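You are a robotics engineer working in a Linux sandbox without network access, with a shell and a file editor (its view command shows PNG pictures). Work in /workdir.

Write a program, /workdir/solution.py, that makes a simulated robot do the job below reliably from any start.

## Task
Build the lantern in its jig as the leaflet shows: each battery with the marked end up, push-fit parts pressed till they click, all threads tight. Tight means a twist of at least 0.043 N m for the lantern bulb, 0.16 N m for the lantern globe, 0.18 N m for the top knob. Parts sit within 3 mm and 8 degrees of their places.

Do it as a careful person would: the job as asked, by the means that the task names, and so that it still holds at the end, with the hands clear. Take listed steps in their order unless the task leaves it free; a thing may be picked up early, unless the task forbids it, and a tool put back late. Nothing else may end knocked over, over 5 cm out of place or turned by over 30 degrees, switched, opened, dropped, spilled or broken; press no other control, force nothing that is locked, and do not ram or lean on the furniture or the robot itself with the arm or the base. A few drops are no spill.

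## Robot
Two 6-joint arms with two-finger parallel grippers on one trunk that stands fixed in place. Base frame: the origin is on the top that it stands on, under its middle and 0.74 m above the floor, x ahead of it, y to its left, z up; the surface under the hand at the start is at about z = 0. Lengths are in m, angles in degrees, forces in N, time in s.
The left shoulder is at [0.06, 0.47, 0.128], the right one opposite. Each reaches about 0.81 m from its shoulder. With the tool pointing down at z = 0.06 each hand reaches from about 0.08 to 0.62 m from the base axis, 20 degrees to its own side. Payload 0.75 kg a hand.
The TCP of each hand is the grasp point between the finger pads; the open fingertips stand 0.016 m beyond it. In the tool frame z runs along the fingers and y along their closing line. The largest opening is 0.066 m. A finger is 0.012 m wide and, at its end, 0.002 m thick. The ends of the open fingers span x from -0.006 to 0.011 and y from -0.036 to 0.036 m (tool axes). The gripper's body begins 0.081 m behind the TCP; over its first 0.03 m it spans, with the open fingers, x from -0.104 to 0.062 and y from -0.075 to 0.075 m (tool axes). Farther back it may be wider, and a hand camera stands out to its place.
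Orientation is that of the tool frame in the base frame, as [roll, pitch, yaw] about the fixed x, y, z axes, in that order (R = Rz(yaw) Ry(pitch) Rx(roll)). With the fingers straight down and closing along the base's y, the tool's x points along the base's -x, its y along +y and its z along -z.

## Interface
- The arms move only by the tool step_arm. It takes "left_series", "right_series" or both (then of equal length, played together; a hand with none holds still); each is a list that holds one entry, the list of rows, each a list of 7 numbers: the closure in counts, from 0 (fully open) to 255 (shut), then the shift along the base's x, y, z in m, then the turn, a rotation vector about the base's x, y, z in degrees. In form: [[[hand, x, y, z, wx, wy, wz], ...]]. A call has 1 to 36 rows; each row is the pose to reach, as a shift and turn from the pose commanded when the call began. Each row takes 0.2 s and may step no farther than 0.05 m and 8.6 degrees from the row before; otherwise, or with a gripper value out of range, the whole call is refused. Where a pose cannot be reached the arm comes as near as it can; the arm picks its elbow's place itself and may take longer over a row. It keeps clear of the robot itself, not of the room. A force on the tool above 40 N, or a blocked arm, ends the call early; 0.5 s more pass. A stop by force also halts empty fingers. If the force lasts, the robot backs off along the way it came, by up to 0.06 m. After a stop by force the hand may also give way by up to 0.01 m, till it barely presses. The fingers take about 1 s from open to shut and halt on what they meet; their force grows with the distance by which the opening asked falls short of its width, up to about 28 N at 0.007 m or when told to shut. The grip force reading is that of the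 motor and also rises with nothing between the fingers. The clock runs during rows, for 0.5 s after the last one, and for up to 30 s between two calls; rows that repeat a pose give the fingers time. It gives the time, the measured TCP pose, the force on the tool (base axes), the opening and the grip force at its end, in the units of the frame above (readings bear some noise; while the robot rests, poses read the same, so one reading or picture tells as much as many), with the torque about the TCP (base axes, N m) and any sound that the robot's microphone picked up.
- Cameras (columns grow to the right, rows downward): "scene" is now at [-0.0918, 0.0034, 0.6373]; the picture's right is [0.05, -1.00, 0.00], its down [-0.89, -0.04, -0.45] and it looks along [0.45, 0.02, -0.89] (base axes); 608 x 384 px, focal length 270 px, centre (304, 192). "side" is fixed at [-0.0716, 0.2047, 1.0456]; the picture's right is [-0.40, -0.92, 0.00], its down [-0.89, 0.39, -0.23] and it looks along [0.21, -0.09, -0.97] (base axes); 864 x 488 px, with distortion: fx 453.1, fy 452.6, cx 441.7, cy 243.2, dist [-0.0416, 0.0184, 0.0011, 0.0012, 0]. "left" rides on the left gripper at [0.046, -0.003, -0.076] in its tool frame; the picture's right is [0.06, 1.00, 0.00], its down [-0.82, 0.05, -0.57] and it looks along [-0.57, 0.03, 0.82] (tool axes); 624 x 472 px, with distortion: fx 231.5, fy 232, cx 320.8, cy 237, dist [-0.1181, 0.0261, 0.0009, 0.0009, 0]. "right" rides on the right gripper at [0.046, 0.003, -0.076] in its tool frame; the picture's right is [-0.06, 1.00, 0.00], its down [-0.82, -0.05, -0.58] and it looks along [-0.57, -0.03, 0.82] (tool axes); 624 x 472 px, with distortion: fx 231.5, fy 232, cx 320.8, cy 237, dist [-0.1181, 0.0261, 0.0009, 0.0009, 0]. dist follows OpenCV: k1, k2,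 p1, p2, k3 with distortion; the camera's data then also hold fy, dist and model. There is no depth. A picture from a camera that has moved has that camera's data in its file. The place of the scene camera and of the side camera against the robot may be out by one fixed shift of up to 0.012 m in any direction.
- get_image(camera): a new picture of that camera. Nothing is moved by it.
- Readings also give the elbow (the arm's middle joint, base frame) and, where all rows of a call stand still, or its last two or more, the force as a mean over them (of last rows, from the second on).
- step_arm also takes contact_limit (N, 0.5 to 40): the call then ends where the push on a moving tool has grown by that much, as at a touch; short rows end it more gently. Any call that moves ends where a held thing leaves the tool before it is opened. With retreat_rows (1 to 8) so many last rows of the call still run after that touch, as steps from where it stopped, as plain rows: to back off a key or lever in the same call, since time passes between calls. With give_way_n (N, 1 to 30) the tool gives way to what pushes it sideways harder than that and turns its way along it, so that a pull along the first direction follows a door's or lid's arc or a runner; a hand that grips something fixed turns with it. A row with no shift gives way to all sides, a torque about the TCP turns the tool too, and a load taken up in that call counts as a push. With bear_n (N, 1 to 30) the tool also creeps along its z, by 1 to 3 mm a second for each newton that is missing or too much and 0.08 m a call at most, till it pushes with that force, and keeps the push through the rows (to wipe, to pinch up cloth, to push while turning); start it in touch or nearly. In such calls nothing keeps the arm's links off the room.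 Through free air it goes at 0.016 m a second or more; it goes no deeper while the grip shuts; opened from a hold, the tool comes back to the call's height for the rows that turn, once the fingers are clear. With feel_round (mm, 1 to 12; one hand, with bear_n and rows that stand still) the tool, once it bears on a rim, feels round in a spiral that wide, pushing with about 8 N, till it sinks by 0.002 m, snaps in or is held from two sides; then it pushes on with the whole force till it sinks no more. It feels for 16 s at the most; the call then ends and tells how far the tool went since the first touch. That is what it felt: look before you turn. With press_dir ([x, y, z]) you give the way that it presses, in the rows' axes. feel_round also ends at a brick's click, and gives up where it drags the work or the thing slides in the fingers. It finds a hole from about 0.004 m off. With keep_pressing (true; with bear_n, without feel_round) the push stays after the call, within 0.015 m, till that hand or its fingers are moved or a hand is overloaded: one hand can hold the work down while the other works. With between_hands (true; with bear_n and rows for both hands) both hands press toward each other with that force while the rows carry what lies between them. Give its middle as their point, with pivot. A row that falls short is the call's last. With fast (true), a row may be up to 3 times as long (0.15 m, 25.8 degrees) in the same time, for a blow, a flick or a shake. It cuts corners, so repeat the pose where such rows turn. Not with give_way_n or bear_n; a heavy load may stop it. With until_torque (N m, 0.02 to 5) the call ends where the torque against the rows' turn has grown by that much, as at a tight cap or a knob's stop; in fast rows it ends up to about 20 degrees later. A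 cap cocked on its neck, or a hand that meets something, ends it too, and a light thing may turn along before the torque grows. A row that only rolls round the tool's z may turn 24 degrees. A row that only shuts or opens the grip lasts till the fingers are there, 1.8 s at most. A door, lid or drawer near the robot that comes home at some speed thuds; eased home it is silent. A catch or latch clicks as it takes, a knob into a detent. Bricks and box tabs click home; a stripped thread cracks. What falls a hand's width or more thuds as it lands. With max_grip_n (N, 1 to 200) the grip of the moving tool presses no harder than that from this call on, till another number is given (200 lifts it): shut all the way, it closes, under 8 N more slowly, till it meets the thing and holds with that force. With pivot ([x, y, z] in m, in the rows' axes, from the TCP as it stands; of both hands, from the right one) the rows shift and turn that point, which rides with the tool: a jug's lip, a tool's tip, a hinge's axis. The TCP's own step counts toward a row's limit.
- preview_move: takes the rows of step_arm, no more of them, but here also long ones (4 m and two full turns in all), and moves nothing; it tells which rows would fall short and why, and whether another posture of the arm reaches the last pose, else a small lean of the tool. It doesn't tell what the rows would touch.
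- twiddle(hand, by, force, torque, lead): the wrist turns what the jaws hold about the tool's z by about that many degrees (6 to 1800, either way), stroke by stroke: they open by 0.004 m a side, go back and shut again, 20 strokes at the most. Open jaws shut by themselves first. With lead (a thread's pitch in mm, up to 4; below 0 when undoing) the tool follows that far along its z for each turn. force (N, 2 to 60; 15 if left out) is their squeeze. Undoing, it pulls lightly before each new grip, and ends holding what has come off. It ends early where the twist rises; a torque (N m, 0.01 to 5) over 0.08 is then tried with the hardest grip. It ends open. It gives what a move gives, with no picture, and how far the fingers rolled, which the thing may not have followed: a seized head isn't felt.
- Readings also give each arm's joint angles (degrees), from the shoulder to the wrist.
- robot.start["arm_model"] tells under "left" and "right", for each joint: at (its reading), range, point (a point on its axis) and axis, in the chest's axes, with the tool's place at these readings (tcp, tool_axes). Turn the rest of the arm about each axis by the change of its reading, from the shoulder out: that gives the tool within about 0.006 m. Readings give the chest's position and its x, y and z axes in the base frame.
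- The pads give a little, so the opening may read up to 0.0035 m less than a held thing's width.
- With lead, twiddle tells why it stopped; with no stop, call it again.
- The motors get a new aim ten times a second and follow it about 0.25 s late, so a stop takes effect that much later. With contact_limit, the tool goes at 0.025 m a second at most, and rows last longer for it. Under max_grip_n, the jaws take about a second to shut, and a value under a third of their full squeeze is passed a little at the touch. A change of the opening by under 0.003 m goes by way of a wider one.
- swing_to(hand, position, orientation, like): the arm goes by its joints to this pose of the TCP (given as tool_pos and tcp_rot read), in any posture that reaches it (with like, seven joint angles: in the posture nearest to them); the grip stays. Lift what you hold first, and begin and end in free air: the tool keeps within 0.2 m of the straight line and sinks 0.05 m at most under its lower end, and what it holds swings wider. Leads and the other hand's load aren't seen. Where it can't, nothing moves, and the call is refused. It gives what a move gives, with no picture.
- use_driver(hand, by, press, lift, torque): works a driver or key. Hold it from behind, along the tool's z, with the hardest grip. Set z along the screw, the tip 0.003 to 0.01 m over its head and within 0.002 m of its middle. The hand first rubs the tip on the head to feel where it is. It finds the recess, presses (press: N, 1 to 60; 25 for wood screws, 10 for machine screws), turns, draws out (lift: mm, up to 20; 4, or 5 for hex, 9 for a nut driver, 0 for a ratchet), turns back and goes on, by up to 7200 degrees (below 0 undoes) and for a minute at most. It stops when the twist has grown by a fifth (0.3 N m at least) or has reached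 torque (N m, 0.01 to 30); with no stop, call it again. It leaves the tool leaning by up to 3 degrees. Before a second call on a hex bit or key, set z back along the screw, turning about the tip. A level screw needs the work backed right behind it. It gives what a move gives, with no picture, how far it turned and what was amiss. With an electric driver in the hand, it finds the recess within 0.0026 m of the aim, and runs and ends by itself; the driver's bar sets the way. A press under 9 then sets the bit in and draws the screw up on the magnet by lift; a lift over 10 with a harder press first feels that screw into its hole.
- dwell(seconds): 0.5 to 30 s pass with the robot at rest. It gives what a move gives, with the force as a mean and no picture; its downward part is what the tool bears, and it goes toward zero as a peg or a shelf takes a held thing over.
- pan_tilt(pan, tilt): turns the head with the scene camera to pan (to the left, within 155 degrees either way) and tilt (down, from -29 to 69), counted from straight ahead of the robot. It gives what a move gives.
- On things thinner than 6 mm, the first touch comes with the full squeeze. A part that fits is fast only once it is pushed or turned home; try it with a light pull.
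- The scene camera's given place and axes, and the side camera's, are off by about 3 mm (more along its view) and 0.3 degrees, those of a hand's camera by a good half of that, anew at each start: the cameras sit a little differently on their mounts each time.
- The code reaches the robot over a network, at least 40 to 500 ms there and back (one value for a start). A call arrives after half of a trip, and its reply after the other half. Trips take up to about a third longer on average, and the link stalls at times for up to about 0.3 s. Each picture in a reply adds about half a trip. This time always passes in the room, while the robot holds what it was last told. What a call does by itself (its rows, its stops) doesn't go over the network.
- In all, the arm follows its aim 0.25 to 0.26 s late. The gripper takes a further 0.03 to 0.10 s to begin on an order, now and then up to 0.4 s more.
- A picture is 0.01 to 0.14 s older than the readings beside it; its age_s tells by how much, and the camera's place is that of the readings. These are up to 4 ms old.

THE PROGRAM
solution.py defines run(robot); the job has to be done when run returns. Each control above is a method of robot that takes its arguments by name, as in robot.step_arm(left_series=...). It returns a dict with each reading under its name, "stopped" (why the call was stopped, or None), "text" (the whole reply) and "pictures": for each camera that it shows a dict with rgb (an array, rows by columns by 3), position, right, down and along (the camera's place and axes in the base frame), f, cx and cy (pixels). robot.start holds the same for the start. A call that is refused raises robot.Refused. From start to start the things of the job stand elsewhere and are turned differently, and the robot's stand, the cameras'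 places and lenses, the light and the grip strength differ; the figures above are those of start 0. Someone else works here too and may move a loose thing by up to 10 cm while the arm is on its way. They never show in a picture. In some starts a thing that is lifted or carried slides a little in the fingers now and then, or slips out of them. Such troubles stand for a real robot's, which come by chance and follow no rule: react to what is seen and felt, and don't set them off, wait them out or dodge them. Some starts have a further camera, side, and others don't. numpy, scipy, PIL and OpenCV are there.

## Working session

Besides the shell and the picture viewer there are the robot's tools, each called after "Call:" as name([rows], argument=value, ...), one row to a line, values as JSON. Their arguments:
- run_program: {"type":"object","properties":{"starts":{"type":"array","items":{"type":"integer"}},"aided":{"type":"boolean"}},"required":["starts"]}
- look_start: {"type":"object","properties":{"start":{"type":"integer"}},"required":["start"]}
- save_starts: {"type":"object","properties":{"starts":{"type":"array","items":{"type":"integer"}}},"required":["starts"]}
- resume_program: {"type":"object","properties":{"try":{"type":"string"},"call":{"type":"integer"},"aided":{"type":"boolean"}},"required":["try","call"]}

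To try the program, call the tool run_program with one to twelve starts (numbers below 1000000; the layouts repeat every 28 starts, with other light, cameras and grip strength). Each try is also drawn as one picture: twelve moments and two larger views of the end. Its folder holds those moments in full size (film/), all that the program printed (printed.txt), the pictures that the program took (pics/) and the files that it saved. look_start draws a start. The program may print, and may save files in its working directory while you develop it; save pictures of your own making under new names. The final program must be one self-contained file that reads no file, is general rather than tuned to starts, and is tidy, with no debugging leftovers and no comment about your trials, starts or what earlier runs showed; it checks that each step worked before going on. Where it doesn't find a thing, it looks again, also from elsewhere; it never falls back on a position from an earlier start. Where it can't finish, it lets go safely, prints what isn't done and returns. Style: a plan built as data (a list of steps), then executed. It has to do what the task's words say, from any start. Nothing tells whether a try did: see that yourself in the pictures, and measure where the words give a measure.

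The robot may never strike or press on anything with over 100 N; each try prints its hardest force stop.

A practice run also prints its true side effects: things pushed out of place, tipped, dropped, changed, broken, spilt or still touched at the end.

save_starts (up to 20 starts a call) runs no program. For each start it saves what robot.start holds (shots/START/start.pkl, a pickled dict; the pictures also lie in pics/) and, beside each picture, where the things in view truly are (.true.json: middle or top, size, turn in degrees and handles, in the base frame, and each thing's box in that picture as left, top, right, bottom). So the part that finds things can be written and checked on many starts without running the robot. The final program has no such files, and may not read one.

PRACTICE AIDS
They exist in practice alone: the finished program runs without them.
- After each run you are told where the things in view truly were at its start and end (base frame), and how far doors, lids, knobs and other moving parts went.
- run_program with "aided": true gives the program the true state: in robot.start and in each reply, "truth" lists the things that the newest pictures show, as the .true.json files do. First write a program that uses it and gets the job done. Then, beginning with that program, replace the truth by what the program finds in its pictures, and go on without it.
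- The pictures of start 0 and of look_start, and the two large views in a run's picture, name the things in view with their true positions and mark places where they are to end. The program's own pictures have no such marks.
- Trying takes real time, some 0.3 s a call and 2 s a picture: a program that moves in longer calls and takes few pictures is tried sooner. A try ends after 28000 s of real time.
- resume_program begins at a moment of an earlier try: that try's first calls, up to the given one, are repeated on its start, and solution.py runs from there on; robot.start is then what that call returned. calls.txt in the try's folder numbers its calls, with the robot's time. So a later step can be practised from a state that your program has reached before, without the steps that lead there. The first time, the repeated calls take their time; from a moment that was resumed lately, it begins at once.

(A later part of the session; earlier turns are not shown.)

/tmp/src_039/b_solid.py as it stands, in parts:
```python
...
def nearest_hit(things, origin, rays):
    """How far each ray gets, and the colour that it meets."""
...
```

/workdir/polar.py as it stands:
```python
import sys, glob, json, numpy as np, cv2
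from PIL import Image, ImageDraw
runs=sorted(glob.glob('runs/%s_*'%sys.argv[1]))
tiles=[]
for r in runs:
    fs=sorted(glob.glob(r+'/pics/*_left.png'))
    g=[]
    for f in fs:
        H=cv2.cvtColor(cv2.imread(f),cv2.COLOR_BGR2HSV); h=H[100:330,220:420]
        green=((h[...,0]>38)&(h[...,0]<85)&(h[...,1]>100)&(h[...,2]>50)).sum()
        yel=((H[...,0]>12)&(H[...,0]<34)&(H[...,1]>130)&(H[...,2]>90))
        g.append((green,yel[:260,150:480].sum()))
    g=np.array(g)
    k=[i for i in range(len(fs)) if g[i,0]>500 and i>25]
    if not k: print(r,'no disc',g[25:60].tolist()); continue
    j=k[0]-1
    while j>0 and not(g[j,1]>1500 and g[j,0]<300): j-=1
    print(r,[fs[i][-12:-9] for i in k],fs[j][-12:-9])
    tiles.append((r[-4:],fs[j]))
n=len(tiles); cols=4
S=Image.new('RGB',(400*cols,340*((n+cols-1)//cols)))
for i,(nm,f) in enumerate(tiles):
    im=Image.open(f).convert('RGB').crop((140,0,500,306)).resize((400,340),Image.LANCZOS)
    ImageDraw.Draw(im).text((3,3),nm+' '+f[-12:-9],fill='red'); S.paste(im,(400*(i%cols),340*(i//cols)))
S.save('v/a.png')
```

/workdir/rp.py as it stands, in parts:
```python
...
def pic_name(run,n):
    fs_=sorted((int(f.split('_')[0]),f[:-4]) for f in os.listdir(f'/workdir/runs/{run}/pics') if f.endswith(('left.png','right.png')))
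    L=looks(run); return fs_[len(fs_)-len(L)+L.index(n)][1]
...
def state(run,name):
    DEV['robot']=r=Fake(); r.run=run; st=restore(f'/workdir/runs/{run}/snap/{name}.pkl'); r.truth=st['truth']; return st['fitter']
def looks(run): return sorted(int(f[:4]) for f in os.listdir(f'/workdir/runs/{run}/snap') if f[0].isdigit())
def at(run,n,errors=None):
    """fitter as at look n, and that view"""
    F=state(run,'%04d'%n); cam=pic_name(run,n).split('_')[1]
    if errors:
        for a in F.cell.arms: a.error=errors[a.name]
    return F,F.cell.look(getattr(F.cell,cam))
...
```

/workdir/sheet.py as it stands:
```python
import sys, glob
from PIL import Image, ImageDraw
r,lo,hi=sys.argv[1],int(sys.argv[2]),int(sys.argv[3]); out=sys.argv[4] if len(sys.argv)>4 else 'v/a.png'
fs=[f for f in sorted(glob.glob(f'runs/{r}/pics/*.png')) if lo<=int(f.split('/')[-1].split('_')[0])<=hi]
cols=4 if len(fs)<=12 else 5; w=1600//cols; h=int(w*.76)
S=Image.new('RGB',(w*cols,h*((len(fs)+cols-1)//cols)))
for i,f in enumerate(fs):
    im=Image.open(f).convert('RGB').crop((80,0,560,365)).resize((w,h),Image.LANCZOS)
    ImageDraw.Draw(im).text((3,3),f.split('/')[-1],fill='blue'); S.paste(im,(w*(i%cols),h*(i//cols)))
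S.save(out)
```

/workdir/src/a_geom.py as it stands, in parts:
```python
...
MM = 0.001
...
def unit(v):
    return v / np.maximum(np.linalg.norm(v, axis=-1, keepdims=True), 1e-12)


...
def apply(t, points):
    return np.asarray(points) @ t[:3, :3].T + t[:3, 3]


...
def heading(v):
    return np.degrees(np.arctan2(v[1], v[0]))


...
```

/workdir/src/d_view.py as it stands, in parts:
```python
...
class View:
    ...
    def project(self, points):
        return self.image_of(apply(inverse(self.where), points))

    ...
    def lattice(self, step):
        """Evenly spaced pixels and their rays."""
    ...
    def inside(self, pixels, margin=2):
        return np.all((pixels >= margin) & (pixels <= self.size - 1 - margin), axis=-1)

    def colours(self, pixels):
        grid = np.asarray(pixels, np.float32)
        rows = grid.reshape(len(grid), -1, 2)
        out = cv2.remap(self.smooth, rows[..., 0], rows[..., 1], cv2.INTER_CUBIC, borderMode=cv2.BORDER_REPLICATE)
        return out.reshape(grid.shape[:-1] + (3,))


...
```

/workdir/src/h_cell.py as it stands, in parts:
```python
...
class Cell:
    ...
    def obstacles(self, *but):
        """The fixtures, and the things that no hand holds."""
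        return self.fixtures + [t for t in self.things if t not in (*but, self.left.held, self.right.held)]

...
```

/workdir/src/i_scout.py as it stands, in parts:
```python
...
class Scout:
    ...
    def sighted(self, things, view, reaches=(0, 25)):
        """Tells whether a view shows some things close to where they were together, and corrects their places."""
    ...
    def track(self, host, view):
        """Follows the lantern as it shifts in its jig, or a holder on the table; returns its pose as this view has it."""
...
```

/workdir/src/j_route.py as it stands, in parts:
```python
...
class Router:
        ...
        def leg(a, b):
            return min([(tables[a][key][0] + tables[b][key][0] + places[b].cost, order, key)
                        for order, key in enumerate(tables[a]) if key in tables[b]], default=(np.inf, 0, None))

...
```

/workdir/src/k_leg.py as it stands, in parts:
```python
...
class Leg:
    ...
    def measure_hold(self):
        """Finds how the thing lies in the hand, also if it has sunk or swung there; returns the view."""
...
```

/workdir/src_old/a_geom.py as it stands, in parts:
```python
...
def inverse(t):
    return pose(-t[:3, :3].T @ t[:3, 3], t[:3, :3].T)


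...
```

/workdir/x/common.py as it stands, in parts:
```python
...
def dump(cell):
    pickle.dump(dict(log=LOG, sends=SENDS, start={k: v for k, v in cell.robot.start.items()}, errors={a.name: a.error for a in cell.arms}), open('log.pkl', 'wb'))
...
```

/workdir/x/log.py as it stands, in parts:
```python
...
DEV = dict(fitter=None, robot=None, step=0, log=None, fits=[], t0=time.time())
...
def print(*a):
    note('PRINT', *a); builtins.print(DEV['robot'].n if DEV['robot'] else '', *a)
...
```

```bash
cd /workdir && cat src/j_route.py; cat src/h_cell.py; cat mk.sh build.py ed.py; cat x/log.py | head -120
```

```text
# ---------------------------------------------------------------- choosing hands, holds and stops

LEANS = (0, 15, 30, 45, 52, 60, 90, -15, -38, -45)
PAD = np.array([3, 0, 10]) * MM
TIP_CORNERS = np.array([(x, y, 16.3) for x in (-3.5, 10) for y in (-1, 1)]) * MM

Hold = namedtuple('Hold', 'in_hand lean cost')
Grasp = namedtuple('Grasp', 'arm number hold source target last cost')


def opening_for(kind, play):
    return min((PARTS[kind].width + 2 * play) * MM, FULL_OPENING)


def holds_of(kind):
    """The ways to hold a part: from either end, straight or leaning about the fingers' closing line."""
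    part, holds = PARTS[kind], []
    ends = [(pose(), part.tips)] + [(pose(Z * part.top * MM, OVER), part.under)] * bool(part.under)
    for (end, tips), yaw, lean in product(ends, part.yaws, LEANS):
        rot, (cos, sin) = tool_down(yaw, lean), np.abs(about(Z, lean)[:2, 0])
        pad = PAD * (lean != 0 or kind not in THREADS, 1, 1)
        tool = pose(Z * (tips + 6 * cos + 6.5 * sin) * MM - rot @ pad, rot)
        holds.append(Hold(inverse(end @ tool), lean, abs(lean) / 60 + 0.3 * (lean < 0)))
        short = 6.3 * sin + 7 * cos + 1.2 - (part.lying or np.inf)
        if short > 0 and not -30 < lean < 50:
            tool = shifted(tool, -X * np.sign(lean) * short * MM)
            holds.append(Hold(inverse(end @ tool), lean, holds[-1].cost + 0.3))
    return holds


class Place:
    """A pose in which a part can rest.

    entry: how far above it (mm) the part begins to slide in; clear: how far above it the part is free;
    host: the thing that takes the part in; leans: those allowed there; cost: of stopping there on the way.
    """

    def __init__(self, where, entry=0.0, clear=0.0, host=None, leans=LEANS, cost=0.0):
        self.where, self.entry, self.clear = where, entry, max(entry, clear)
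        self.host, self.leans, self.cost = host, leans, cost

    def posed(self, where):
        return Place(where, self.entry, self.clear, self.host)


class Router:
    """Finds the cheapest series of grasps that takes a thing to a place, if need be by way of stops."""

    def __init__(self, cell, thing):
        self.cell, self.thing, self.part = cell, thing, PARTS[thing.kind]
        self.holds = holds_of(thing.kind)

    def access(self, arm, place, hold, opening):
        """The risk of this hold at this place, and the equivalent pose of the part for which it is least."""
        heights = np.array([0, 5, 15, 35, max(45, place.clear + 25)])
        choices = []
        for angle in range(0, 360, self.part.period or 15):
            where = place.where @ pose(rot=about(Z, angle))
            tool = where @ inverse(hold.in_hand)
            if tool[2, 2] > -0.45 or abs(tool[2, 1]) > 0.3:
                continue
            if apply(tool, TIP_CORNERS * (1, opening / MM / 2, 1))[:, 2].min() < 0.8 * MM:
                continue
            q = arm.posture(tool, margin=0.06)
            if q is not None:
                choices.append((0.03 * q[5] ** 2 + 0.1 * q[3] ** 2 + 0.4 * (q[4] < 0.4), angle, where, tool))
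        best = np.inf, None
        for strain, _, where, tool in sorted(choices):
            if strain > best[0] - 0.05:
                break
            postures = [arm.posture(shifted(tool, Z * height * MM), margin=0.06 * (height < 30)) for height in heights]
            if all(q is not None for q in postures):
                room = self.cell.room(arm, postures, opening, [self.thing], grasping=True) / MM
                tightness = np.maximum(1 - room / np.minimum(7 + heights / 4, 17), 0)
                risk = strain + 0.4 * (postures[-1][2] < 0.6) + 1.5 * tightness @ tightness
                if room.min() > 0.3 and risk < best[0]:
                    best = risk, where
        return best

    def table(self, place, play=6):
        """Cost and pose for every arm and hold that works at a place."""
        found = {}
        for arm, (number, hold) in product(self.cell.arms, enumerate(self.holds)):
            if hold.lean in place.leans:
                risk, where = self.access(arm, place, hold, opening_for(self.thing.kind, play))
                if where is not None:
                    found[arm, number] = risk + (hold.cost + self.thing.failures[arm, number] + 1) / 2, where
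        return found

    def free_spots(self):
        """The roomiest spots of the table: between the arms, and before the left one."""
        grid = np.mgrid[0.1:0.44:0.01, -0.16:0.4:0.01].reshape(2, -1).T
        bodies = self.cell.obstacles(self.thing)
        room = np.min([distance_to(body, np.c_[grid, np.full(len(grid), z)]) - z / 4
                       for body in bodies for z in (0.002, 0.08)], axis=0) - self.thing.ball[1]
        far = np.array([np.linalg.norm(grid - arm.link.shoulder[:2], axis=1) for arm in self.cell.arms])
        room[far.min(axis=0) < 0.27], spots = -1, []
        for reach in (far.max(axis=0), far.max(axis=0), far.max(axis=0) - 0.04, far.max(axis=0) - 0.08, far[0], far[0]):
            score = np.minimum(room, 0.04) - np.maximum(reach - 0.54, 0) - 0.02 * reach
            for spot in spots:
                score[np.linalg.norm(grid - spot, axis=1) < 0.04] = -1
            if room[score.argmax()] > 0.006:
                spots.append(grid[score.argmax()])
        return spots

    def stops(self):
        kind, part, stops = self.thing.kind, self.part, []
        for spot in self.free_spots():
            if kind != 'bar':
                stops.append(Place(upright(*spot), cost=1.5 * (kind in ('bulb', 'handle'))))
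            if kind == 'handle':
                stops += [Place(upright(*spot, yaw), cost=1.5) for yaw in (45, 90, 135)]
            if kind == 'battery':
                stops.append(Place(pose((*spot, part.top * MM), OVER)))
            if part.lying:
                lying = pose((-part.top / 2 * MM, 0, part.lying * MM), ON_SIDE)
                stops += [Place(upright(*spot, yaw) @ lying, cost=0.5) for yaw in range(0, 360, 45)]
        for rack in self.cell.all('rack'):
            for x, y in {'bar': BAR_HOLES, 'bulb': [BULB_HOLE]}.get(kind, []):
                where = rack.where @ pose((x * MM, y * MM, 6 * MM))
                if all(np.linalg.norm((t.where - where)[:2, 3]) > 0.015 for t in self.cell.obstacles(rack)):
                    stops.append(Place(where, 14, host=rack, cost=0.8))
        return stops

    def source(self, goal=None):
        where = self.thing.where
        if goal and np.linalg.norm((where - goal.where)[:2, 3]) < 0.01:
            return Place(where, clear=max(goal.clear - (where - goal.where)[2, 3] / MM, 0))
        holder = self.cell.holder_with(self.thing)
        return Place(where, 14, host=holder[0]) if holder else Place(where)

    def effort(self, place=None):
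        """The cost of the best grasp at a place, or where the thing is."""
        return min((cost for cost, _ in self.table(place or self.source()).values()), default=np.inf)

    def refuge(self, arm, places):
        """The best of some places to leave the thing at as it lies in a hand, or None."""
        hold = Hold(arm.in_hand, 0, 0)
        offers = [(*self.access(arm, place, hold, opening_for(self.thing.kind, 3)), place) for place in places]
        risk, where, place = min(offers, key=lambda offer: offer[0] + offer[2].cost, default=(np.inf, None, None))
        return place.posed(where) if np.isfinite(risk) else None

    def first_grasp(self, goal):
        """The grasp with which the best route begins, or None."""
        source = self.source(goal)
        places, tables = [source, goal], [self.table(source), self.table(goal, 2.5)]
        if not all(tables):
            return None

        def leg(a, b):
            return min([(tables[a][key][0] + tables[b][key][0] + places[b].cost, order, key)
                        for order, key in enumerate(tables[a]) if key in tables[b]], default=(np.inf, 0, None))

        if leg(0, 1)[0] > 1.2 + sum(min(cost for cost, _ in table.values()) for table in tables):
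            places += self.stops()
            tables += [self.table(place) for place in places[2:]]
        costs = np.array([[leg(a, b)[0] for b in range(len(places))] for a in range(len(places))])
        to_go = shortest_path(costs.T, indices=1)
        then = 1 + int(np.argmin((costs[0] + to_go)[1:]))
        cost, _, key = leg(0, then)
        if not np.isfinite(cost + to_go[then]):
            return None
        ends = [places[i].posed(tables[i][key][1]) for i in (0, then)]
        return Grasp(*key, self.holds[key[1]], *ends, then == 1, cost + to_go[then])

# ---------------------------------------------------------------- the robot at its table

ANY_PART = Body([slab((340, 650), 0, 125, 'table', at=(300, 0))], pose())


class Thing(Body):
    """A part or a fixture, with what is known of its place.

    elusive: it stays on the map although a view missed it; misses: how often it was not found there;
    failures: how often each arm and hold went wrong with it.
    """

    def __init__(self, kind, where):
        super().__init__(list(SHAPES[kind]), where)
        self.kind, self.fitted, self.elusive, self.misses, self.failures = kind, False, False, 0, Counter()


class Cell:
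    """Both arms, the cameras and the things on the table; unsure holds the spaces in which anything may stand."""

    def __init__(self, robot):
        self.robot = robot
        self.left, self.right = Arm(robot, 'left'), Arm(robot, 'right')
        self.arms = [self.left, self.right]
        self.things, self.unsure = [], []
        self.fixtures = [Body([rod(52, 0, 75, 'black'), rod(30, 0, 500, 'black'),
                               rod(40, 250, 700, 'black', at=(-60, 0))], pose())]
        self.fixtures += [Body([rod(108, 0, 25, 'black'), rod(85, 0, 72, 'black'), rod(58, 0, 160, 'black')],
                               upright(*arm.link.shoulder[:2])) for arm in self.arms]

    def other(self, arm):
        return self.right if arm is self.left else self.left

    def all(self, kind):
        return [t for t in self.things if t.kind == kind]

    @property
    def base(self):
        return self.all('base')[0]

    def obstacles(self, *but):
        """The fixtures, and the things that no hand holds."""
        return self.fixtures + [t for t in self.things if t not in (*but, self.left.held, self.right.held)]

    def lantern(self):
        """The base and what has been fitted to it."""
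        return [self.base] + [t for t in self.things if t.fitted]

    def filled(self, holder):
        """A holder and what stands in it."""
        parts = [t for t in self.obstacles() if t in self.things and t.kind in PARTS]
        return [holder] + [t for t in parts if distance_to(holder, t.where[:3, 3]) < 2 * MM and t.where[2, 2] > 0.9]

    def holder_with(self, thing):
        """The holder in which a thing stands and all that stands in it; empty if the thing is in none."""
        groups = [self.filled(holder) for holder in self.things if holder.kind in CONTENTS]
        return next((members for members in groups if thing in members), [])

    def balls(self, arm, postures, width=None, load=True):
        hand = hand_balls(arm.width if width is None else width)
        if arm.held and load:
            hand = np.vstack([hand, load_balls(Body(arm.held.solids, arm.in_hand))])
        postures = np.atleast_2d(postures)
        return arm_balls(arm.link, postures + arm.offsets(postures[-1], arm.error), hand)

    def room(self, arm, postures, width=None, spare=(), grasping=False):
        """The gap that the arm leaves to anything in each of these postures.

        When grasping, the load, the other arm and the gap between fingers and table don't count,
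        and all but the fingers have to keep farther off.
        """
        centres, radii = self.balls(arm, postures, width, not grasping)
        wary = radii + 8 * MM * grasping * (np.arange(len(radii)) >= FINGER_BALLS)
        least = clearance(centres, wary, self.unsure + self.obstacles(*spare))
        least = np.minimum(least, (centres[..., 2] - radii)[:, FINGER_BALLS * grasping:].min(axis=1))
        least = np.minimum(least, clearance(centres[:, :HAND_BALLS], radii[:HAND_BALLS] + GUARD + arm.wariness, [arm.foot]))
        if not grasping:
            others, sizes = self.balls(self.other(arm), self.other(arm).q)
            apart = np.linalg.norm(centres[:, None, ::8] - others[0, ::8, None], axis=-1).min(axis=(1, 2))
            for i in np.flatnonzero(apart < 0.25):
                least[i] = min(least[i], (cdist(centres[i], others[0]) - radii[:, None] - sizes).min())
        return least

    def waypoints(self, arm, goal):
        """Postures above the arm and above its goal, and drawn-in ones between the two."""
        found = [arm.posture(shifted(arm.tool_at(q), Z * up), q) for q in (arm.q, goal) for up in (0.03, 0.07, 0.12, 0.2)]
        wrists = ((0.5, 0.32), (0.44, 0.39), (0.4, 0.26), (0.34, 0.42), (0.28, 0.34), (0.54, 0.25))
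        for share, (radius, height), aside in product((0, 0.5, 1), wrists, (0, -25, 25)):
            q = arm.q + share * (goal - arm.q)
            wrist = arm.link.shoulder + about(Z, aside) @ spin(2, arm.link.sense * q[0]) @ (radius, 0, height)
            rot = about(Z, aside) @ arm.link.tool(q)[:3, :3]
            for rot in [rot] + [swing(rot[:, 2], -Z) @ rot] * bool(rot[2, 2] > -0.9):
                found.append(arm.posture(pose(wrist + HAND * rot[:, 2], rot), q))
        return [q for q in found if q is not None]

    def way(self, arm, goal, wanted=0.025):
        """A short series of postures that leads to the goal with room to spare."""
        nodes = np.array([arm.q, goal] + self.waypoints(arm, goal))
        ends, end_rooms = arm.link.tool(nodes[:2])[:, :3, 3], self.room(arm, nodes[:2])

        def shortfall(postures):
            eased = np.minimum(0.9 * end_rooms, end_rooms - MM) + 0.2 * cdist(arm.link.tool(postures)[:, :3, 3], ends)
            return np.maximum(np.minimum(eased.min(axis=1), wanted) - self.room(arm, postures), 0)

        nodes = nodes[shortfall(nodes) < 5 * MM]
        effort = nodes * (1, 1, 1, 0.3, 0.5, 0.2)
        costs, checked = cdist(effort, effort) + 0.1, set()
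        while True:
            total, before = shortest_path(costs, indices=0, return_predecessors=True)
            if not np.isfinite(total[1]):
                raise Trouble(f'the {arm.name} arm finds no free way')
            path = [1]
            while path[0]:
                path.insert(0, before[path[0]])
            unchecked = set(zip(path, path[1:])) - checked
            if not unchecked:
                return list(nodes[path[1:]])
            for a, b in unchecked:
                count = int((np.abs(nodes[b] - nodes[a]) / (0.03, 0.03, 0.03, 0.08, 0.06, 0.15)).max()) + 3
                short = shortfall(np.linspace(nodes[a], nodes[b], count)).max() / MM
                costs[a, b] += np.inf if short > 15 else (short / 5) ** 2
            checked |= unchecked

    @insisting
    def travel(self, arm, goal):
        """Takes the arm to a posture on a way that keeps clear of everything."""
        if goal is None:
            raise Trouble(f'the {arm.name} arm cannot reach there')
        arm.follow(self.way(arm, goal))

    def reach_any(self, arm, tools):
        """Travels to the first of these tool poses that has room; tells whether there was one."""
        for tool in tools:
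            goal = arm.posture(tool, margin=0.05)
            if goal is not None and self.room(arm, [goal])[0] > 0.03:
                self.travel(arm, goal)
                return True
        return False

    def rise(self, arm):
        """Takes an arm up, clear of the things and of any that may stand on the table unseen."""
        for q in [arm.q] + self.waypoints(arm, arm.q):
            if min(clearance(*self.balls(arm, q), [ANY_PART])[0], self.room(arm, [q])[0]) > 0.01:
                return None if q is arm.q else self.travel(arm, q)

    def park(self, arm):
        """Takes an arm out of the way, to its own side."""
        outward = 10 * np.sign(arm.link.shoulder[1])
        at = arm.link.shoulder * (1, 1, 0) + about(Z, outward) @ (0.3, 0, 0.26)
        goal = arm.posture(pose(at, tool_down(outward)))
        if np.abs(goal - arm.q).max() > 0.15:
            self.travel(arm, goal)

    def picture(self, camera, arms):
        """A new picture, in which these arms may be in the way."""
        view = View(self.robot.get_image(camera=camera)['pictures'][camera])
        for arm in arms:
            centres, radii = self.balls(arm, arm.q)
            view.robot_balls += zip(centres[0], radii + 5 * MM)
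        return view

    def look(self, arm):
        """A new picture from a hand's camera, placed by the arm's calibration."""
        view = self.picture(arm.name, [self.other(arm)])
        exact = arm.link.joints(view.where @ inverse(arm.mount), arm.q)
        arm.q = view.q = arm.q if exact is None else exact
        view.arm, view.where, view.doubt = arm, arm.camera_at(arm.q), spread(0.5, 0.2)
        view.hands, view.last_row = [Body(finger_shape(arm.width), arm.tool)], 0.55 * view.size[1]
        return view


class Calibration:
    """Finds the arms' errors and the base's place from pictures of the base taken in many postures."""

    def __init__(self, cell, base):
        self.cell, self.base, self.first_guess, self.records = cell, base, base.where, []
        arm = np.r_[np.radians([1, 1, 1, 3, 3, 3, 0.15]), np.full(3, 1.5 * MM), np.radians([0.2] * 3)]
        self.scale = np.r_[arm, arm, 15 * MM, 15 * MM, 0.7 * MM, np.radians([0.05, 0.05, 3])]
        self.expected = np.r_[cell.left.error, cell.right.error, np.zeros(6)]
        self.state, self.cov = self.expected.copy(), np.diag(self.scale ** 2)

    def predict(self, arm, q, state):
        """The base's pose in a hand camera's frame."""
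        error = state[:13] if arm is self.cell.left else state[13:26]
        return inverse(arm.camera_at(q, error)) @ nudged(self.first_guess, state[26:])

    def slopes(self, arm, q):
        here = self.predict(arm, q, self.state)
        out = np.zeros((6, len(self.state)))
        for i in np.r_[np.arange(13) + 13 * (arm is self.cell.right), 26:32]:
            out[:, i] = gap(here, self.predict(arm, q, self.state + 1e-6 * np.eye(len(self.state))[i])) / 1e-6
        return here, out

    def add(self, view):
        """Takes in one picture; tells whether the base was recognised in it."""
        _, slopes = self.slopes(view.arm, view.q)
        prior = slopes @ self.cov @ slopes.T + spread(0.3, 0.15)
        unsure = np.sqrt(np.trace(prior[:3, :3])) * view.focal[0] / np.linalg.norm(view.eye - self.base.where[:3, 3])
        start = swung_to_match(view, self.base, min(8 + 3 * unsure, 60))
        fit = Fit(self.base, [view.exact()], prior, start=start, reaches=(9, 6, 4, 2.5, 2))
        if fit.count < 60 or fit.agreement < 0.55:
            return False
        lhs, rhs = fit.sightings[0].equations(fit.where)
        damping = np.linalg.inv(np.eye(6) + lhs @ spread(0.2, 0.08))
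        self.records.append((view.arm, view.q, inverse(view.where) @ fit.where, damping @ lhs, damping @ rhs))
        self.solve()
        return True

    def solve(self):
        for _ in range(2):
            lhs, rhs = np.diag(self.scale ** -2), (self.state - self.expected) / self.scale ** 2
            self.misfits = []
            for arm, q, seen, h, g in self.records:
                here, slopes = self.slopes(arm, q)
                miss = gap(seen, here)
                self.misfits.append(np.sqrt(miss @ h @ miss / 6))
                weight = 1 if seen is self.records[-1][2] and not _ else 1 / (1 + (self.misfits[-1] / 4) ** 2)
                lhs += weight * slopes.T @ h @ slopes
                rhs += weight * slopes.T @ (h @ miss + g)
            self.cov = np.linalg.inv(lhs)
            self.state -= self.cov @ rhs
        self.cell.left.error, self.cell.right.error = self.state[:13].copy(), self.state[13:26].copy()
        self.base.where = nudged(self.first_guess, self.state[26:])

#!/bin/bash
# mk.sh [UNTIL] [RUN SNAP]  -> dev build
cd /workdir; echo > /tmp/opt.py
[ -n "$1" ] && echo "UNTIL = $1" >> /tmp/opt.py
[ -n "$2" ] && echo "RESUME = ('$2', '$3')" >> /tmp/opt.py
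python3 build.py src/z_run.py /tmp/opt.py x/log.py
import sys,glob,os
def build(*extra,out='/workdir/solution.py'):
    s=''.join(open(f).read() for f in sorted(glob.glob('/workdir/src/[a-y]_*.py')))
    for f in extra or ['/workdir/src/z_run.py']: s+=open(f).read()
    compile(s,out,'exec'); open(out,'w').write(s); print('built',len(s.split('\n')),'lines')
if __name__=='__main__': build(*sys.argv[1:])
import sys
def sub(path, old, new, count=1):
    p='/workdir/src/'+path if not path.startswith(('x/','/')) else ('/workdir/'+path if path.startswith('x/') else path)
    s=open(p).read()
    assert s.count(old)>=1, ('missing', path, old[:60])
    assert s.count(old)==count, ('count', s.count(old), path, old[:60])
    open(p,'w').write(s.replace(old,new))
def between(path, start, end, new):
    p='/workdir/src/'+path if not path.startswith('x/') else '/workdir/'+path
    s=open(p).read(); assert s.count(start)==1,(path,start,s.count(start))
    a=s.index(start); b=s.index(end,a) if end else len(s)
    open(p,'w').write(s[:a]+new+s[b:])


# ================================================================ dev harness
import pickle, time, io, os, glob, traceback, builtins
np.set_printoptions(precision=1, suppress=True, linewidth=220)
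DEV = dict(fitter=None, robot=None, step=0, log=None, fits=[], t0=time.time())
def note(*a):
    r = DEV['robot']
    if DEV['log'] is None: DEV['log'] = open('log.txt', 'w', buffering=1) if r and not getattr(r, 'offline', 0) else __import__('sys').stdout
    builtins.print('%4d' % (r.n if r else 0), *a, file=DEV['log'])
def print(*a):
    note('PRINT', *a); builtins.print(DEV['robot'].n if DEV['robot'] else '', *a)
class Proxy:
    offline = 0
    def __init__(s, robot, n=0): s.robot, s.n, s.start, s.Refused, s.clock, s.truth = robot, n, robot.start, robot.Refused, 0, None
    def __getattr__(s, name):
        def call(**kw):
            r = getattr(s.robot, name)(**kw); s.n += 1; s.clock = r.get('clock', s.clock)
            if name != 'get_image':
                extra = [l for l in r['text'].split('\n') if l and not l.startswith(('clock', 'left_', 'right_', 'chest', 'head', 'left joints', 'right joints', 'stops so far'))]
                if extra: note('   >>', ' | '.join(extra)[:260])
            elif 'truth' in r:
                tr = r['truth']; s.truth = tr['things'] if isinstance(tr, dict) else tr
            return r
        return call
class Pk(pickle.Pickler):
    def persistent_id(s, o):
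        if isinstance(o, Proxy): return ('robot',)
        if isinstance(o, type) and globals().get(o.__name__) is o and o.__module__ not in ('collections', 'builtins'): return ('cls', o.__name__)
        if isinstance(o, Prism):
            for k, v in SHAPES.items():
                for i, x in enumerate(v):
                    if x is o: return ('solid', k, i)
class Unpk(pickle.Unpickler):
    def persistent_load(s, p):
        if p[0] == 'solid': return SHAPES[p[1]][min(p[2], len(SHAPES[p[1]]) - 1)]
        return DEV['robot'] if p[0] == 'robot' else globals()[p[1]]
def snapshot(name):
    if getattr(DEV['robot'], 'offline', 0): return
    os.makedirs('snap', exist_ok=True); r = DEV['robot']
    with open('snap/%s.pkl' % name, 'wb') as f: Pk(f).dump(dict(fitter=DEV['fitter'], n=r.n, step=DEV['step'], truth=r.truth, fits=DEV['fits']))
def restore(path):
    st = Unpk(open(path, 'rb')).load(); DEV.update(fitter=st['fitter'], step=st['step']); DEV['robot'].n = st['n']
    for t in st['fitter'].cell.things + st['fitter'].scout.missing:
        t.solids = list(SHAPES[t.kind]); t.__dict__.pop('extent', None); t.__dict__.setdefault('elusive', False); t.__dict__.setdefault('misses', 0)
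        t.where = pose(t.where[:3, 3], Rotation.from_matrix(t.where[:3, :3]).as_matrix())
    st['fitter'].scout.__dict__.setdefault('mistakes', [])
    if st['fitter'].leg: st['fitter'].leg.__dict__.setdefault('bumped', False)
    return st
def hook(cls, name, after=None, before=None):
    f = getattr(cls, name)
    def g(self, *a, **k):
        pre = before(self, *a, **k) if before else None; c0 = time.process_time()
        out = f(self, *a, **k); DEV['cpu'] = time.process_time() - c0
        if after: after(self, out, pre, *a, **k)
        return out
    setattr(cls, name, g)
LAST = []
def _fit(self, out, pre, body, views, *a, **k):
    self.first = body.where.copy(); LAST.append(self); del LAST[:-12]
hook(Fit, '__init__', _fit)
def fs(f, rot=None):
    rot = f.first[:3, :3] if rot is None else rot
    return '%s%s a%.2f/%d' % (rot @ f.step[:3] / MM, np.degrees(rot @ f.step[3:]), f.agreement, f.count)
def clr(self, *a, **k): LAST.clear()
def xyz(w): return '%s t%.0f y%.0f' % (np.round(w[:3, 3] / MM), angle_between(w[:3, 2], Z), heading(w[:3, 0] if abs(w[2, 2]) > .7 else w[:3, 2]))
hook(Cell, 'look', lambda s, v, p, arm: snapshot('%04d' % DEV['robot'].n))
hook(Calibration, 'add', lambda s, ok, p, v: note('cal', v.arm.name, ok, fs(LAST[-1]), np.round(getattr(s, 'misfits', [0])[-1], 1)))
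hook(Scout, 'calibrate', lambda s, o, p, b: note('errors', *[(np.degrees(a.error[:7]), a.error[7:10] / MM) for a in s.cell.arms], xyz(b.where)))
hook(Scout, 'look_at', lambda s, v, p, pt: note('look_at', pt / MM, v and v.arm.name))
hook(Scout, 'best_pose', lambda s, w, p, kind, *a, **k: note('best', kind, w[1] and xyz(w[1].where), '%.2f' % w[0], 'cpu %.0f' % DEV['cpu']))
hook(Scout, 'find_again', None, lambda s, things, near, *a, **k: note('FIND', [t.kind for t in things], near / MM))
hook(Scout, 'sighted', lambda s, w, p, t, *a, **k: note(' sighted', t[0].kind, w, *map(fs, LAST)), clr)
hook(Scout, 'displaced', lambda s, g, p, v, n: (g or LAST) and note(' displaced', [t.kind for t in g], *[xyz(f.first) + fs(f) for f in LAST]), clr)
hook(Scout, 'track', lambda s, w, p, h, v: note(' ' + h.kind, fs(LAST[-1]), 'seen', (w - h.where)[:3, 3] / MM))
hook(Leg, 'head_for', lambda s, w, p, pl, ih: s.tried and note('REFUGE', xyz(pl.where)))
hook(Leg, 'lower_to_table', lambda s, w, p: note('LAID DOWN'))
def _leg(s, o, p, st):
    if not o: return note('NO ROUTE', [xyz(t.where) for t in s.loose(st)])
    g = s.leg.grasp; note('LEG', st.kind, g.arm.name, 'hold', g.number, 'lean', g.hold.lean, 'cost %.1f' % g.cost, xyz(g.source.where), '->', 'SEAT' if g.last else xyz(g.target.where), 'cpu %.0f' % DEV['cpu'])
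hook(Fitter, 'choose', _leg)
hook(Fitter, 'way_out', lambda s, g, p, st: note('WAY OUT', g and (g.thing.kind, g.arm.name, g.grasp.hold.lean, xyz(g.goal)), 'cpu %.0f' % DEV['cpu']))
def _hold(s, v, p):
    d = inverse(s.grasp.hold.in_hand); rel = s.arm.in_hand @ d
    note(' hold', (apply(rel, PAD) - PAD) / MM, np.degrees(turn_of(rel[:3, :3])), 'SLID' * (s.anchor is not p), *['a%.2f/%d' % (f.agreement, f.count) for f in LAST], 'w %.1f' % (s.arm.width / MM))
hook(Leg, 'measure_hold', _hold, lambda s: (LAST.clear(), s.anchor)[1])
def off(s): return (apply(s.arm.tool @ s.arm.in_hand, s.foot) - apply(s.goal, s.foot)) / MM
hook(Leg, 'align', lambda s, o, p, *a, **k: note(' aligned', off(s), 'F', s.arm.force))
TRACE = []
_straight = Arm.straight
def straight(self, tool, free=True):
    _straight(self, tool, free)
    if not free: TRACE.append('%.1f:%.0fN' % (self.miss(tool)[2] / -MM, self.force[2]))
Arm.straight = straight
hook(Leg, 'lower', lambda s, o, p, *a: note(' lower', o, off(s), 'lags', *TRACE, s.arm.heard or ''), lambda s, *a: TRACE.clear())
hook(Fitter, 'confirm', lambda s, o, p, st: note(' confirm', o, *map(fs, LAST[-4:] if st.leeway > 9 else LAST[-1:])))
hook(Fitter, 'press', lambda s, o, p, pt: note(' press', pt / MM))
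TW = []
hook(Screwing, 'roll', lambda s, o, p, d: d > 0 and TW.append('%.0f:%.2f' % (d, o)))
def _tw(s, o, p): note(' screw', s.turned, o, 'idle %.3f' % np.median(s.idle), *TW); TW.clear()
hook(Screwing, 'run_down', _tw); hook(Screwing, 'pull_tight', _tw)
def _step(s, st):
    snapshot('step%02d' % DEV['step']); note('== STEP', DEV['step'], st.kind, 'clock %.0f real %.0f cpu %.0f' % (DEV['robot'].clock, time.time() - DEV['t0'], time.process_time()))
def _done(s, *a): DEV['step'] += 1
hook(Fitter, 'carry_out', _done, _step)
RESUME, UNTIL = globals().get('RESUME'), globals().get('UNTIL', 99)
def run(robot):
    DEV['robot'] = robot = Proxy(robot)
    try:
        if RESUME:
            restore(glob.glob('/workdir/runs/%s/snap/%s.pkl' % RESUME)[0]); fitter = DEV['fitter']
            for a in fitter.cell.arms: c = a.command; a.read(robot.start)
        else:
            DEV['fitter'] = fitter = Fitter(Scout(Cell(robot)))
            fitter.scout.begin(ON_THE_TABLE); note('missing', [t.kind for t in fitter.scout.missing])
        for step in PLAN[DEV['step']:UNTIL]:
            if step.bulky: fitter.make_room(PLAN[DEV['step']:])
            fitter.carry_out(step)
    except (Trouble, Failure) as trouble:
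        print('Stopped:', trouble)
```

```bash
cd /workdir; ls -t *.py | head -40 | tr '\n' ' '; echo; cat mock.py | head -70; ls runs/047_start44/snap | head -30 | tr '\n' ' '; ls runs/047_start44/pics | grep png | head -30 | tr '\n' ' '; du -sh runs; df -h . | tail -1; nproc
```

```text
sheet.py polar.py final_v1.py solution.py t42.py t43.py t41.py t40.py t39.py t33.py t32.py t38.py t37.py t36.py t35.py t34.py t31.py t30.py t29.py t28.py mock2.py t27.py e41.py t26.py t25.py t24.py t23.py t3.py t22.py t21.py t20.py t15.py mock.py t19.py t18.py t17.py t16.py t14.py t13.py t11.py 
"""control-flow test: kinematic echo robot, vision stubbed"""
from rp import *
run,st=sys.argv[1],int(sys.argv[2]); F=state(run,'step%02d'%st); cell=F.cell
class Echo(Fake):
    def reply(s,text=''):
        r={'text':text,'stopped':None}
        for a in cell.arms:
            t=a.link.tool(a.q); r.update({a.name+'_tool_pos':t[:3,3],a.name+'_tcp_rot':Rotation.from_matrix(t[:3,:3]).as_euler('xyz',degrees=True),a.name+'_joint angles':np.insert(np.degrees(a.q),2,0),a.name+'_grip_width':a.width,a.name+'_ft_force':[0,0,0],a.name+'_moment':[0,0,.04+(.5 if F.screwing and F.screwing.turned>F.screwing.thread.degrees else 0)]})
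        return r
    def step_arm(s,**k):
        s.n+=1; text=''
        for a in cell.arms:
            if a.name+'_series' in k:
                q=a.command; t0=a.link.tool(q)
                for row in np.array(k[a.name+'_series'][0]): q=a.link.joints(pose(t0[:3,3]+row[1:4],turn(np.radians(row[4:]))@t0[:3,:3]),q)
                if q is not None:
                    a.q=a.q+np.sign(q-a.q)*np.maximum(np.abs(q-a.q)-a.friction(q),0)
                    if F.screwing: a.q[5]=q[5]=a.q[5] 
                a.width=max(.066*(1-row[0]/255),(PARTS[F.leg.thing.kind].width-1)*MM if F.leg else 0)
                if a.held and F.leg.grasp.last and F.leg.height()<2 and np.linalg.norm(off(F.leg))<8: text='heard: snap'
        return s.reply(text)
    def get_image(s,camera):
        a=getattr(cell,camera); p=dict(PIC); w=a.link.tool(a.q)@a.mount; p.update(position=w[:3,3],right=w[:3,0],down=w[:3,1],along=w[:3,2]); s.n+=1
        return dict(pictures={camera:p})
PIC=picture(run,looks(run)[0]); PIC['rgb']=PIC['rgb']*0; r=DEV['robot']=Echo(); cell.robot=r
for a in cell.arms: a.robot=r
Sighting.agreement=lambda s,w:.9; Scout.displaced=lambda *a:[]; Scout.sighted=lambda s,*a,**k:True
for i in range(st,int(sys.argv[3])):
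    if PLAN[i].bulky: F.make_room(PLAN[i:])
    F.carry_out(PLAN[i])
F.stand_clear()
0004.pkl 0006.pkl 0008.pkl 0010.pkl 0012.pkl 0014.pkl 0016.pkl 0018.pkl 0021.pkl 0023.pkl 0025.pkl 0027.pkl 0029.pkl 0031.pkl 0033.pkl 0035.pkl 0037.pkl 0040.pkl 0043.pkl 0046.pkl 0048.pkl 0051.pkl 0053.pkl 0056.pkl 0058.pkl 0061.pkl 0064.pkl 0066.pkl 0069.pkl 0071.pkl 000_left.png 000_right.png 000_scene.png 000_side.png 001_scene.png 005_left.png 007_left.png 010_left.png 012_left.png 015_left.png 017_left.png 020_left.png 022_left.png 026_right.png 029_right.png 031_right.png 034_right.png 037_right.png 039_right.png 042_right.png 044_right.png 047_right.png 051_left.png 055_right.png 058_left.png 061_left.png 065_right.png 067_right.png 071_left.png 074_left.png 5.2G	runs
/dev/vda        252G  7.1G   75G   9% /
2
```

```bash
cd /workdir && cat off.py 2>/dev/null | head -70; sed -n 1,60p src/b_solid.py
```

```text
from geo0 import *
exec(open('x/common.py').read()); exec(open('x/work.py').read())
def offline(run,name):
    st=pickle.load(open(glob.glob('runs/%s*/state_%s.pkl'%(run,name))[0],'rb'))
    class R: start={**st['start'],'clock':max(a['reply']['clock'] for a in st['arms'])}; Refused=Exception
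    return load_state(R,run,name)

# ---------------------------------------------------------------- shapes

# The last three stand for polished metal, which may show any colour.
COLOURS = {
    'table': (165, 205, 170), 'yellow': (225, 175, 35), 'ochre': (170, 125, 20), 'well': (95, 65, 12),
    'black': (58, 58, 56), 'pit': (22, 22, 22), 'white': (228, 230, 215), 'chalk': (170, 175, 160),
    'steel': (170, 175, 168), 'red': (175, 45, 40), 'blue': (40, 90, 170), 'orange': (180, 75, 45),
    'green': (40, 100, 55), 'gold': (225, 220, 130), 'cream': (228, 222, 150), 'slate': (85, 95, 100),
    'finger': (40, 40, 36), 'glass': (140, 165, 145), 'mirror': (190, 190, 185), 'any': (150, 170, 150),
    'gloom': (90, 100, 90)}
COLOUR_ID = {name: i for i, name in enumerate(COLOURS)}
PALETTE = np.array(list(COLOURS.values()), float)


def disc_span(origin, rays, at, radius):
    """Where rays enter and leave an endless upright cylinder."""
    off = origin[:2] - at
    a = np.maximum(rays[:, 0] ** 2 + rays[:, 1] ** 2, 1e-12)
    b = rays[:, :2] @ off / a
    square = b * b - (off @ off - radius * radius) / a
    half = np.sqrt(np.maximum(square, 0))
    return np.where(square > 0, -b - half, np.inf), np.where(square > 0, -b + half, -np.inf)


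def slab_span(origin, rays, axis, low, high):
    speed = np.where(np.abs(rays[:, axis]) < 1e-12, 1e-12, rays[:, axis])
    a, b = (low - origin[axis]) / speed, (high - origin[axis]) / speed
    return np.minimum(a, b), np.maximum(a, b)


def box_span(origin, rays, at, half):
    x0, x1 = slab_span(origin, rays, 0, at[0] - half[0], at[0] + half[0])
    y0, y1 = slab_span(origin, rays, 1, at[1] - half[1], at[1] + half[1])
    return np.maximum(x0, y0), np.minimum(x1, y1)


def line(a, b, count):
    steps = (np.arange(count)[:, None] + 0.5) / count
    return a + (b - a) * steps, np.tile(unit(b - a), (count, 1))


class Outline:
    """A circle (size is a radius) or a rectangle (size is two half sides); lengths in mm."""

    def __init__(self, size, at=(0, 0), corner=0.0):
        self.round = np.ndim(size) == 0
        self.size, self.at, self.corner = np.array(size) * MM, np.array(at) * MM, corner * MM

    def span(self, origin, rays):
        return (disc_span if self.round else box_span)(origin, rays, self.at, self.size)

    def rim(self, z):
        centre = np.r_[self.at, z]
        if self.round:
            count = 20 if self.size < 7.7 * MM else 32 if self.size < 20.5 * MM else 48
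            angle = np.arange(count) * 2 * np.pi / count
            ring = np.c_[np.cos(angle), np.sin(angle), 0 * angle]
            return [(centre + self.size * ring, np.cross(Z, ring))]
        sides = []
```

```bash
cd /workdir && cat rp.py; sed -n 150,233p src/b_solid.py; ls runs | sed 's/_start.*//' | uniq -c | tail -14 | tr '\n' ' '; ls -d runs/04[0-7]*/snap | wc -l
```

```text
# offline replay helpers
from geo0 import *
import json,os
exec(compile(open('/workdir/src/z_run.py').read(),'z','exec')); exec(compile(open('/workdir/x/log.py').read(),'log','exec'))
import builtins; print=builtins.print
NAMES = dict(battery='large battery', disc='contact disc', cone='reflector cone', tube='diffuser tube', gasket='globe gasket', hood='lantern hood', washer='sealing washer', cover='battery cover',
             button='switch button', bulb='lantern bulb', globe='lantern globe', bar='guard bar', knob='top knob', handle='carrying handle', rack='bar holder', stand='handle', base='lantern tub', leaflet='lantern leaflet')
class Fake(Proxy):
    offline=1
    def __init__(s): s.n=0; s.clock=0; s.truth=None; s.Refused=KeyError
    def get_image(s,camera): return dict(pictures={camera:picture(s.run,s.n)})
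def pic_name(run,n):
    fs_=sorted((int(f.split('_')[0]),f[:-4]) for f in os.listdir(f'/workdir/runs/{run}/pics') if f.endswith(('left.png','right.png')))
    L=looks(run); return fs_[len(fs_)-len(L)+L.index(n)][1]
def picture(run,n):
    f=f'/workdir/runs/{run}/pics/'+pic_name(run,n); d=json.load(open(f+'.json')); d['rgb']=cv2.imread(f+'.png')[...,::-1]; return d
def state(run,name):
    DEV['robot']=r=Fake(); r.run=run; st=restore(f'/workdir/runs/{run}/snap/{name}.pkl'); r.truth=st['truth']; return st['fitter']
def looks(run): return sorted(int(f[:4]) for f in os.listdir(f'/workdir/runs/{run}/snap') if f[0].isdigit())
def at(run,n,errors=None):
    """fitter as at look n, and that view"""
    F=state(run,'%04d'%n); cam=pic_name(run,n).split('_')[1]
    if errors:
        for a in F.cell.arms: a.error=errors[a.name]
    return F,F.cell.look(getattr(F.cell,cam))
def survey(run):
    F=state(run,'step00'); end=DEV['robot'].n; E={a.name:a.error for a in F.cell.arms}
    views=[at(run,n,E)[1] for n in looks(run) if n<=end]
    return state(run,'step00'),views
def crop(v,body,others=(),size=300,pad=14):
    e=Edges(v,body,others)
    if len(e)<2: return [np.zeros((9,9,3),np.uint8)]*2
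    box=np.r_[e.pixels.min(0)-pad,e.pixels.max(0)+pad]
    return [draw(v,[],size/(box[2:]-box[:2]).max(),box),show(v,body,others,size=size,pad=pad)]
class Body:
    """A list of solids at a pose in the base frame."""

    def __init__(self, solids, where):
        self.solids, self.where = solids, where

    @cached_property
    def extent(self):
        centres, radii = map(np.array, zip(*(solid.ball for solid in self.solids)))
        middle = ((centres - radii[:, None]).min(axis=0) + (centres + radii[:, None]).max(axis=0)) / 2
        return middle, (np.linalg.norm(centres - middle, axis=1) + radii).max()

    @property
    def ball(self):
        """The centre and the radius of a ball around the body."""
        return apply(self.where, self.extent[0]), self.extent[1]

    def cast(self, origin, rays):
        origin, rays = apply(inverse(self.where), origin), rays @ self.where[:3, :3]
        return nearest_hit(self.solids, origin, rays)

    def edges(self, eye):
        """Edge samples in the body's own frame: points, tangents, trust and edge number."""
        eye = apply(inverse(self.where), eye)
        runs = [(p, t, solid.trust) for solid in self.solids for p, t in solid.edges(eye)]
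        return (np.vstack([p for p, _, _ in runs]), np.vstack([t for _, t, _ in runs]),
                np.concatenate([np.full(len(p), w) for p, _, w in runs]),
                np.concatenate([np.full(len(p), i) for i, (p, _, _) in enumerate(runs)]))


def meet_ball(origin, rays, centre, radius):
    square = (centre - origin) @ (centre - origin) - radius ** 2
    return rays @ (centre - origin) > (np.sqrt(square) if square > 0 else -np.inf)


def nearest_hit(things, origin, rays):
    """How far each ray gets, and the colour that it meets."""
    depth, colour = np.full(len(rays), np.inf), np.full(len(rays), COLOUR_ID['table'])
    for thing in things:
        near = np.flatnonzero(meet_ball(origin, rays, *thing.ball))
        if len(near):
            d, c = thing.cast(origin, rays[near])
            colour[near] = np.where(d < depth[near], c, colour[near])
            depth[near] = np.minimum(d, depth[near])
    return depth, colour


class Placed:
    """A solid at a pose within a larger body."""

    def __init__(self, solid, where):
        self.body, self.trust = Body([solid], where), solid.trust
        self.cast, self.ball = self.body.cast, self.body.ball

    def edges(self, eye):
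        where = self.body.where
        return [(apply(where, p), t @ where[:3, :3].T) for p, t in self.body.solids[0].edges(apply(inverse(where), eye))]


class Hull:
    """The convex hull of some points (mm); it only hides things."""

    def __init__(self, points, colour):
        points = np.array(points) * MM
        self.planes = np.unique(ConvexHull(points).equations.round(9), axis=0)
        self.ball = points.mean(axis=0), np.linalg.norm(points - points.mean(axis=0), axis=1).max()
        self.colour, self.trust = COLOUR_ID[colour], 0.0

    def cast(self, origin, rays):
        speed = rays @ self.planes[:, :3].T
        speed = np.where(np.abs(speed) < 1e-12, 1e-12, speed)
        t = -(self.planes[:, :3] @ origin + self.planes[:, 3]) / speed
        near = np.where(speed < 0, t, -np.inf).max(axis=1)
        far = np.where(speed > 0, t, np.inf).min(axis=1)
        return np.where((near < far) & (far > 0), np.maximum(near, 0), np.inf), np.full(len(rays), self.colour)

    def edges(self, eye):
        return []


def group(bodies):
    """Some bodies as one, in the frame of the first."""
    frame = bodies[0].where
    return Body([Placed(solid, inverse(frame) @ body.where) for body in bodies for solid in body.solids], frame)
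      1 035       1 036       1 037       8 038      12 039       9 040       9 041       1 042       1 043       1 044       9 045       1 046       9 047      10 048 37
```

```bash
cd /workdir && cat > t44.py <<'E'
from rp import *
import sys, io, contextlib
def zones(where, view, others):
    """pixels of the side by height"""
    pixels, rays = view.lattice(1) if 0 else (None, None)
    eye = apply(inverse(where), view.eye)
    ang = np.radians(heading(eye) + np.linspace(-45, 45, 13)); zs = np.arange(1, 60, 1.0)
    A, Zs = np.meshgrid(ang, zs)
    normal = np.dstack([np.cos(A), np.sin(A), 0 * A]).reshape(-1, 3)
    local = normal * 16.4 * MM + Z * Zs.reshape(-1, 1) * MM
    world = apply(where, local); d = np.linalg.norm(world - view.eye, axis=1)
    facing = (unit(eye - local) * normal).sum(1)
    px = view.project(world)
    ok = view.inside(px, 2) & (nearest_hit(view.hands + others, view.eye, unit(world - view.eye))[0] > d - 1 * MM) & ((world - view.eye) @ view.where[:3, 2] > .02)
    return dict(z=Zs.ravel(), rgb=view.colours(px), ok=ok, facing=facing, scale=view.focal[0] * MM / d)
out = []
for run in sorted(glob.glob('runs/04[0157]_*'))[int(sys.argv[1])::2]:
    run = run[5:]
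    if not os.path.exists(f'runs/{run}/snap/step00.pkl'): continue
    try:
        state(run, 'step00'); lo = DEV['robot'].n
        hi = (state(run, 'step04') and DEV['robot'].n) if os.path.exists(f'runs/{run}/snap/step04.pkl') else 10**6
    except Exception as e: print(run, 'skip', repr(e)[:80]); continue
    for n in [n for n in looks(run) if lo < n <= hi]:
        try:
            with contextlib.redirect_stdout(io.StringIO()):
                DEV['log'] = io.StringIO()
                F, v = at(run, n); leg = F.leg
                if not leg or leg.thing.kind != 'battery' or leg.thing not in F.cell.things: continue
                if leg.arm.held:
                    v = leg.measure_hold(); where, mode, others = leg.arm.tool @ leg.arm.in_hand, 'held', F.cell.obstacles()
                else:
                    others = F.cell.obstacles(leg.thing)
                    if leg.arrived: mode = 'seat'; F.scout.track(F.cell.base, v)
                    elif F.scout.sighted([leg.thing], v): mode = 'loose'
                    else: continue
                    where = leg.thing.where
            out.append(dict(run=run, n=n, pic=pic_name(run, n), mode=mode, lean=leg.grasp.hold.lean, step=DEV['step'], **zones(where, v, others)))
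        except Exception as e: print(run, n, repr(e)[:80])
    print(run, len(out), flush=True)
pickle.dump(out, open('/tmp/pol%s.pkl' % sys.argv[1], 'wb'))
E
export OMP_NUM_THREADS=1 OPENBLAS_NUM_THREADS=1; (timeout 500 python3 t44.py 0 > /tmp/o0 2>&1 &  timeout 500 python3 t44.py 1 > /tmp/o1 2>&1; wait); tail -25 /tmp/o0; tail -25 /tmp/o1
```

```text
040_start17 142 Trouble('the battery does not lie in the hand as it should')
040_start17 76
040_start21 106
040_start8 129
041_start22 153
041_start24 162 Trouble('the battery does not lie in the hand as it should')
041_start24 250 Trouble('the battery does not lie in the hand as it should')
041_start24 255 Trouble('the battery does not lie in the hand as it should')
041_start24 258 Trouble('the battery does not lie in the hand as it should')
041_start24 294 Trouble('the battery does not lie in the hand as it should')
041_start24 301 Trouble('the battery does not lie in the hand as it should')
041_start24 379 Trouble('the battery does not lie in the hand as it should')
041_start24 383 Trouble('the battery does not lie in the hand as it should')
041_start24 213
041_start26 237
041_start3 265
045_start31 293
045_start35 317
045_start37 341
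045_start39 376
045_start52 404
047_start30 428
047_start45 452
047_start47 476
047_start59 502
040_start14 27
040_start16 74
040_start20 99
040_start4 140 Trouble('the battery does not lie in the hand as it should')
040_start4 147 Trouble('the battery does not lie in the hand as it should')
040_start4 159 Trouble('the battery does not lie in the hand as it should')
040_start4 133
041_start1 165
041_start23 194
041_start25 153 Trouble('the battery does not lie in the hand as it should')
041_start25 224
041_start27 255
041_start4 141 Trouble('the battery does not lie in the hand as it should')
041_start4 151 Trouble('the battery does not lie in the hand as it should')
041_start4 166 Trouble('the battery does not lie in the hand as it should')
041_start4 288
045_start34 311
045_start36 338
045_start38 366
045_start41 395
047_start28 431
047_start44 458
047_start46 482
047_start49 506
047_start69 530
```

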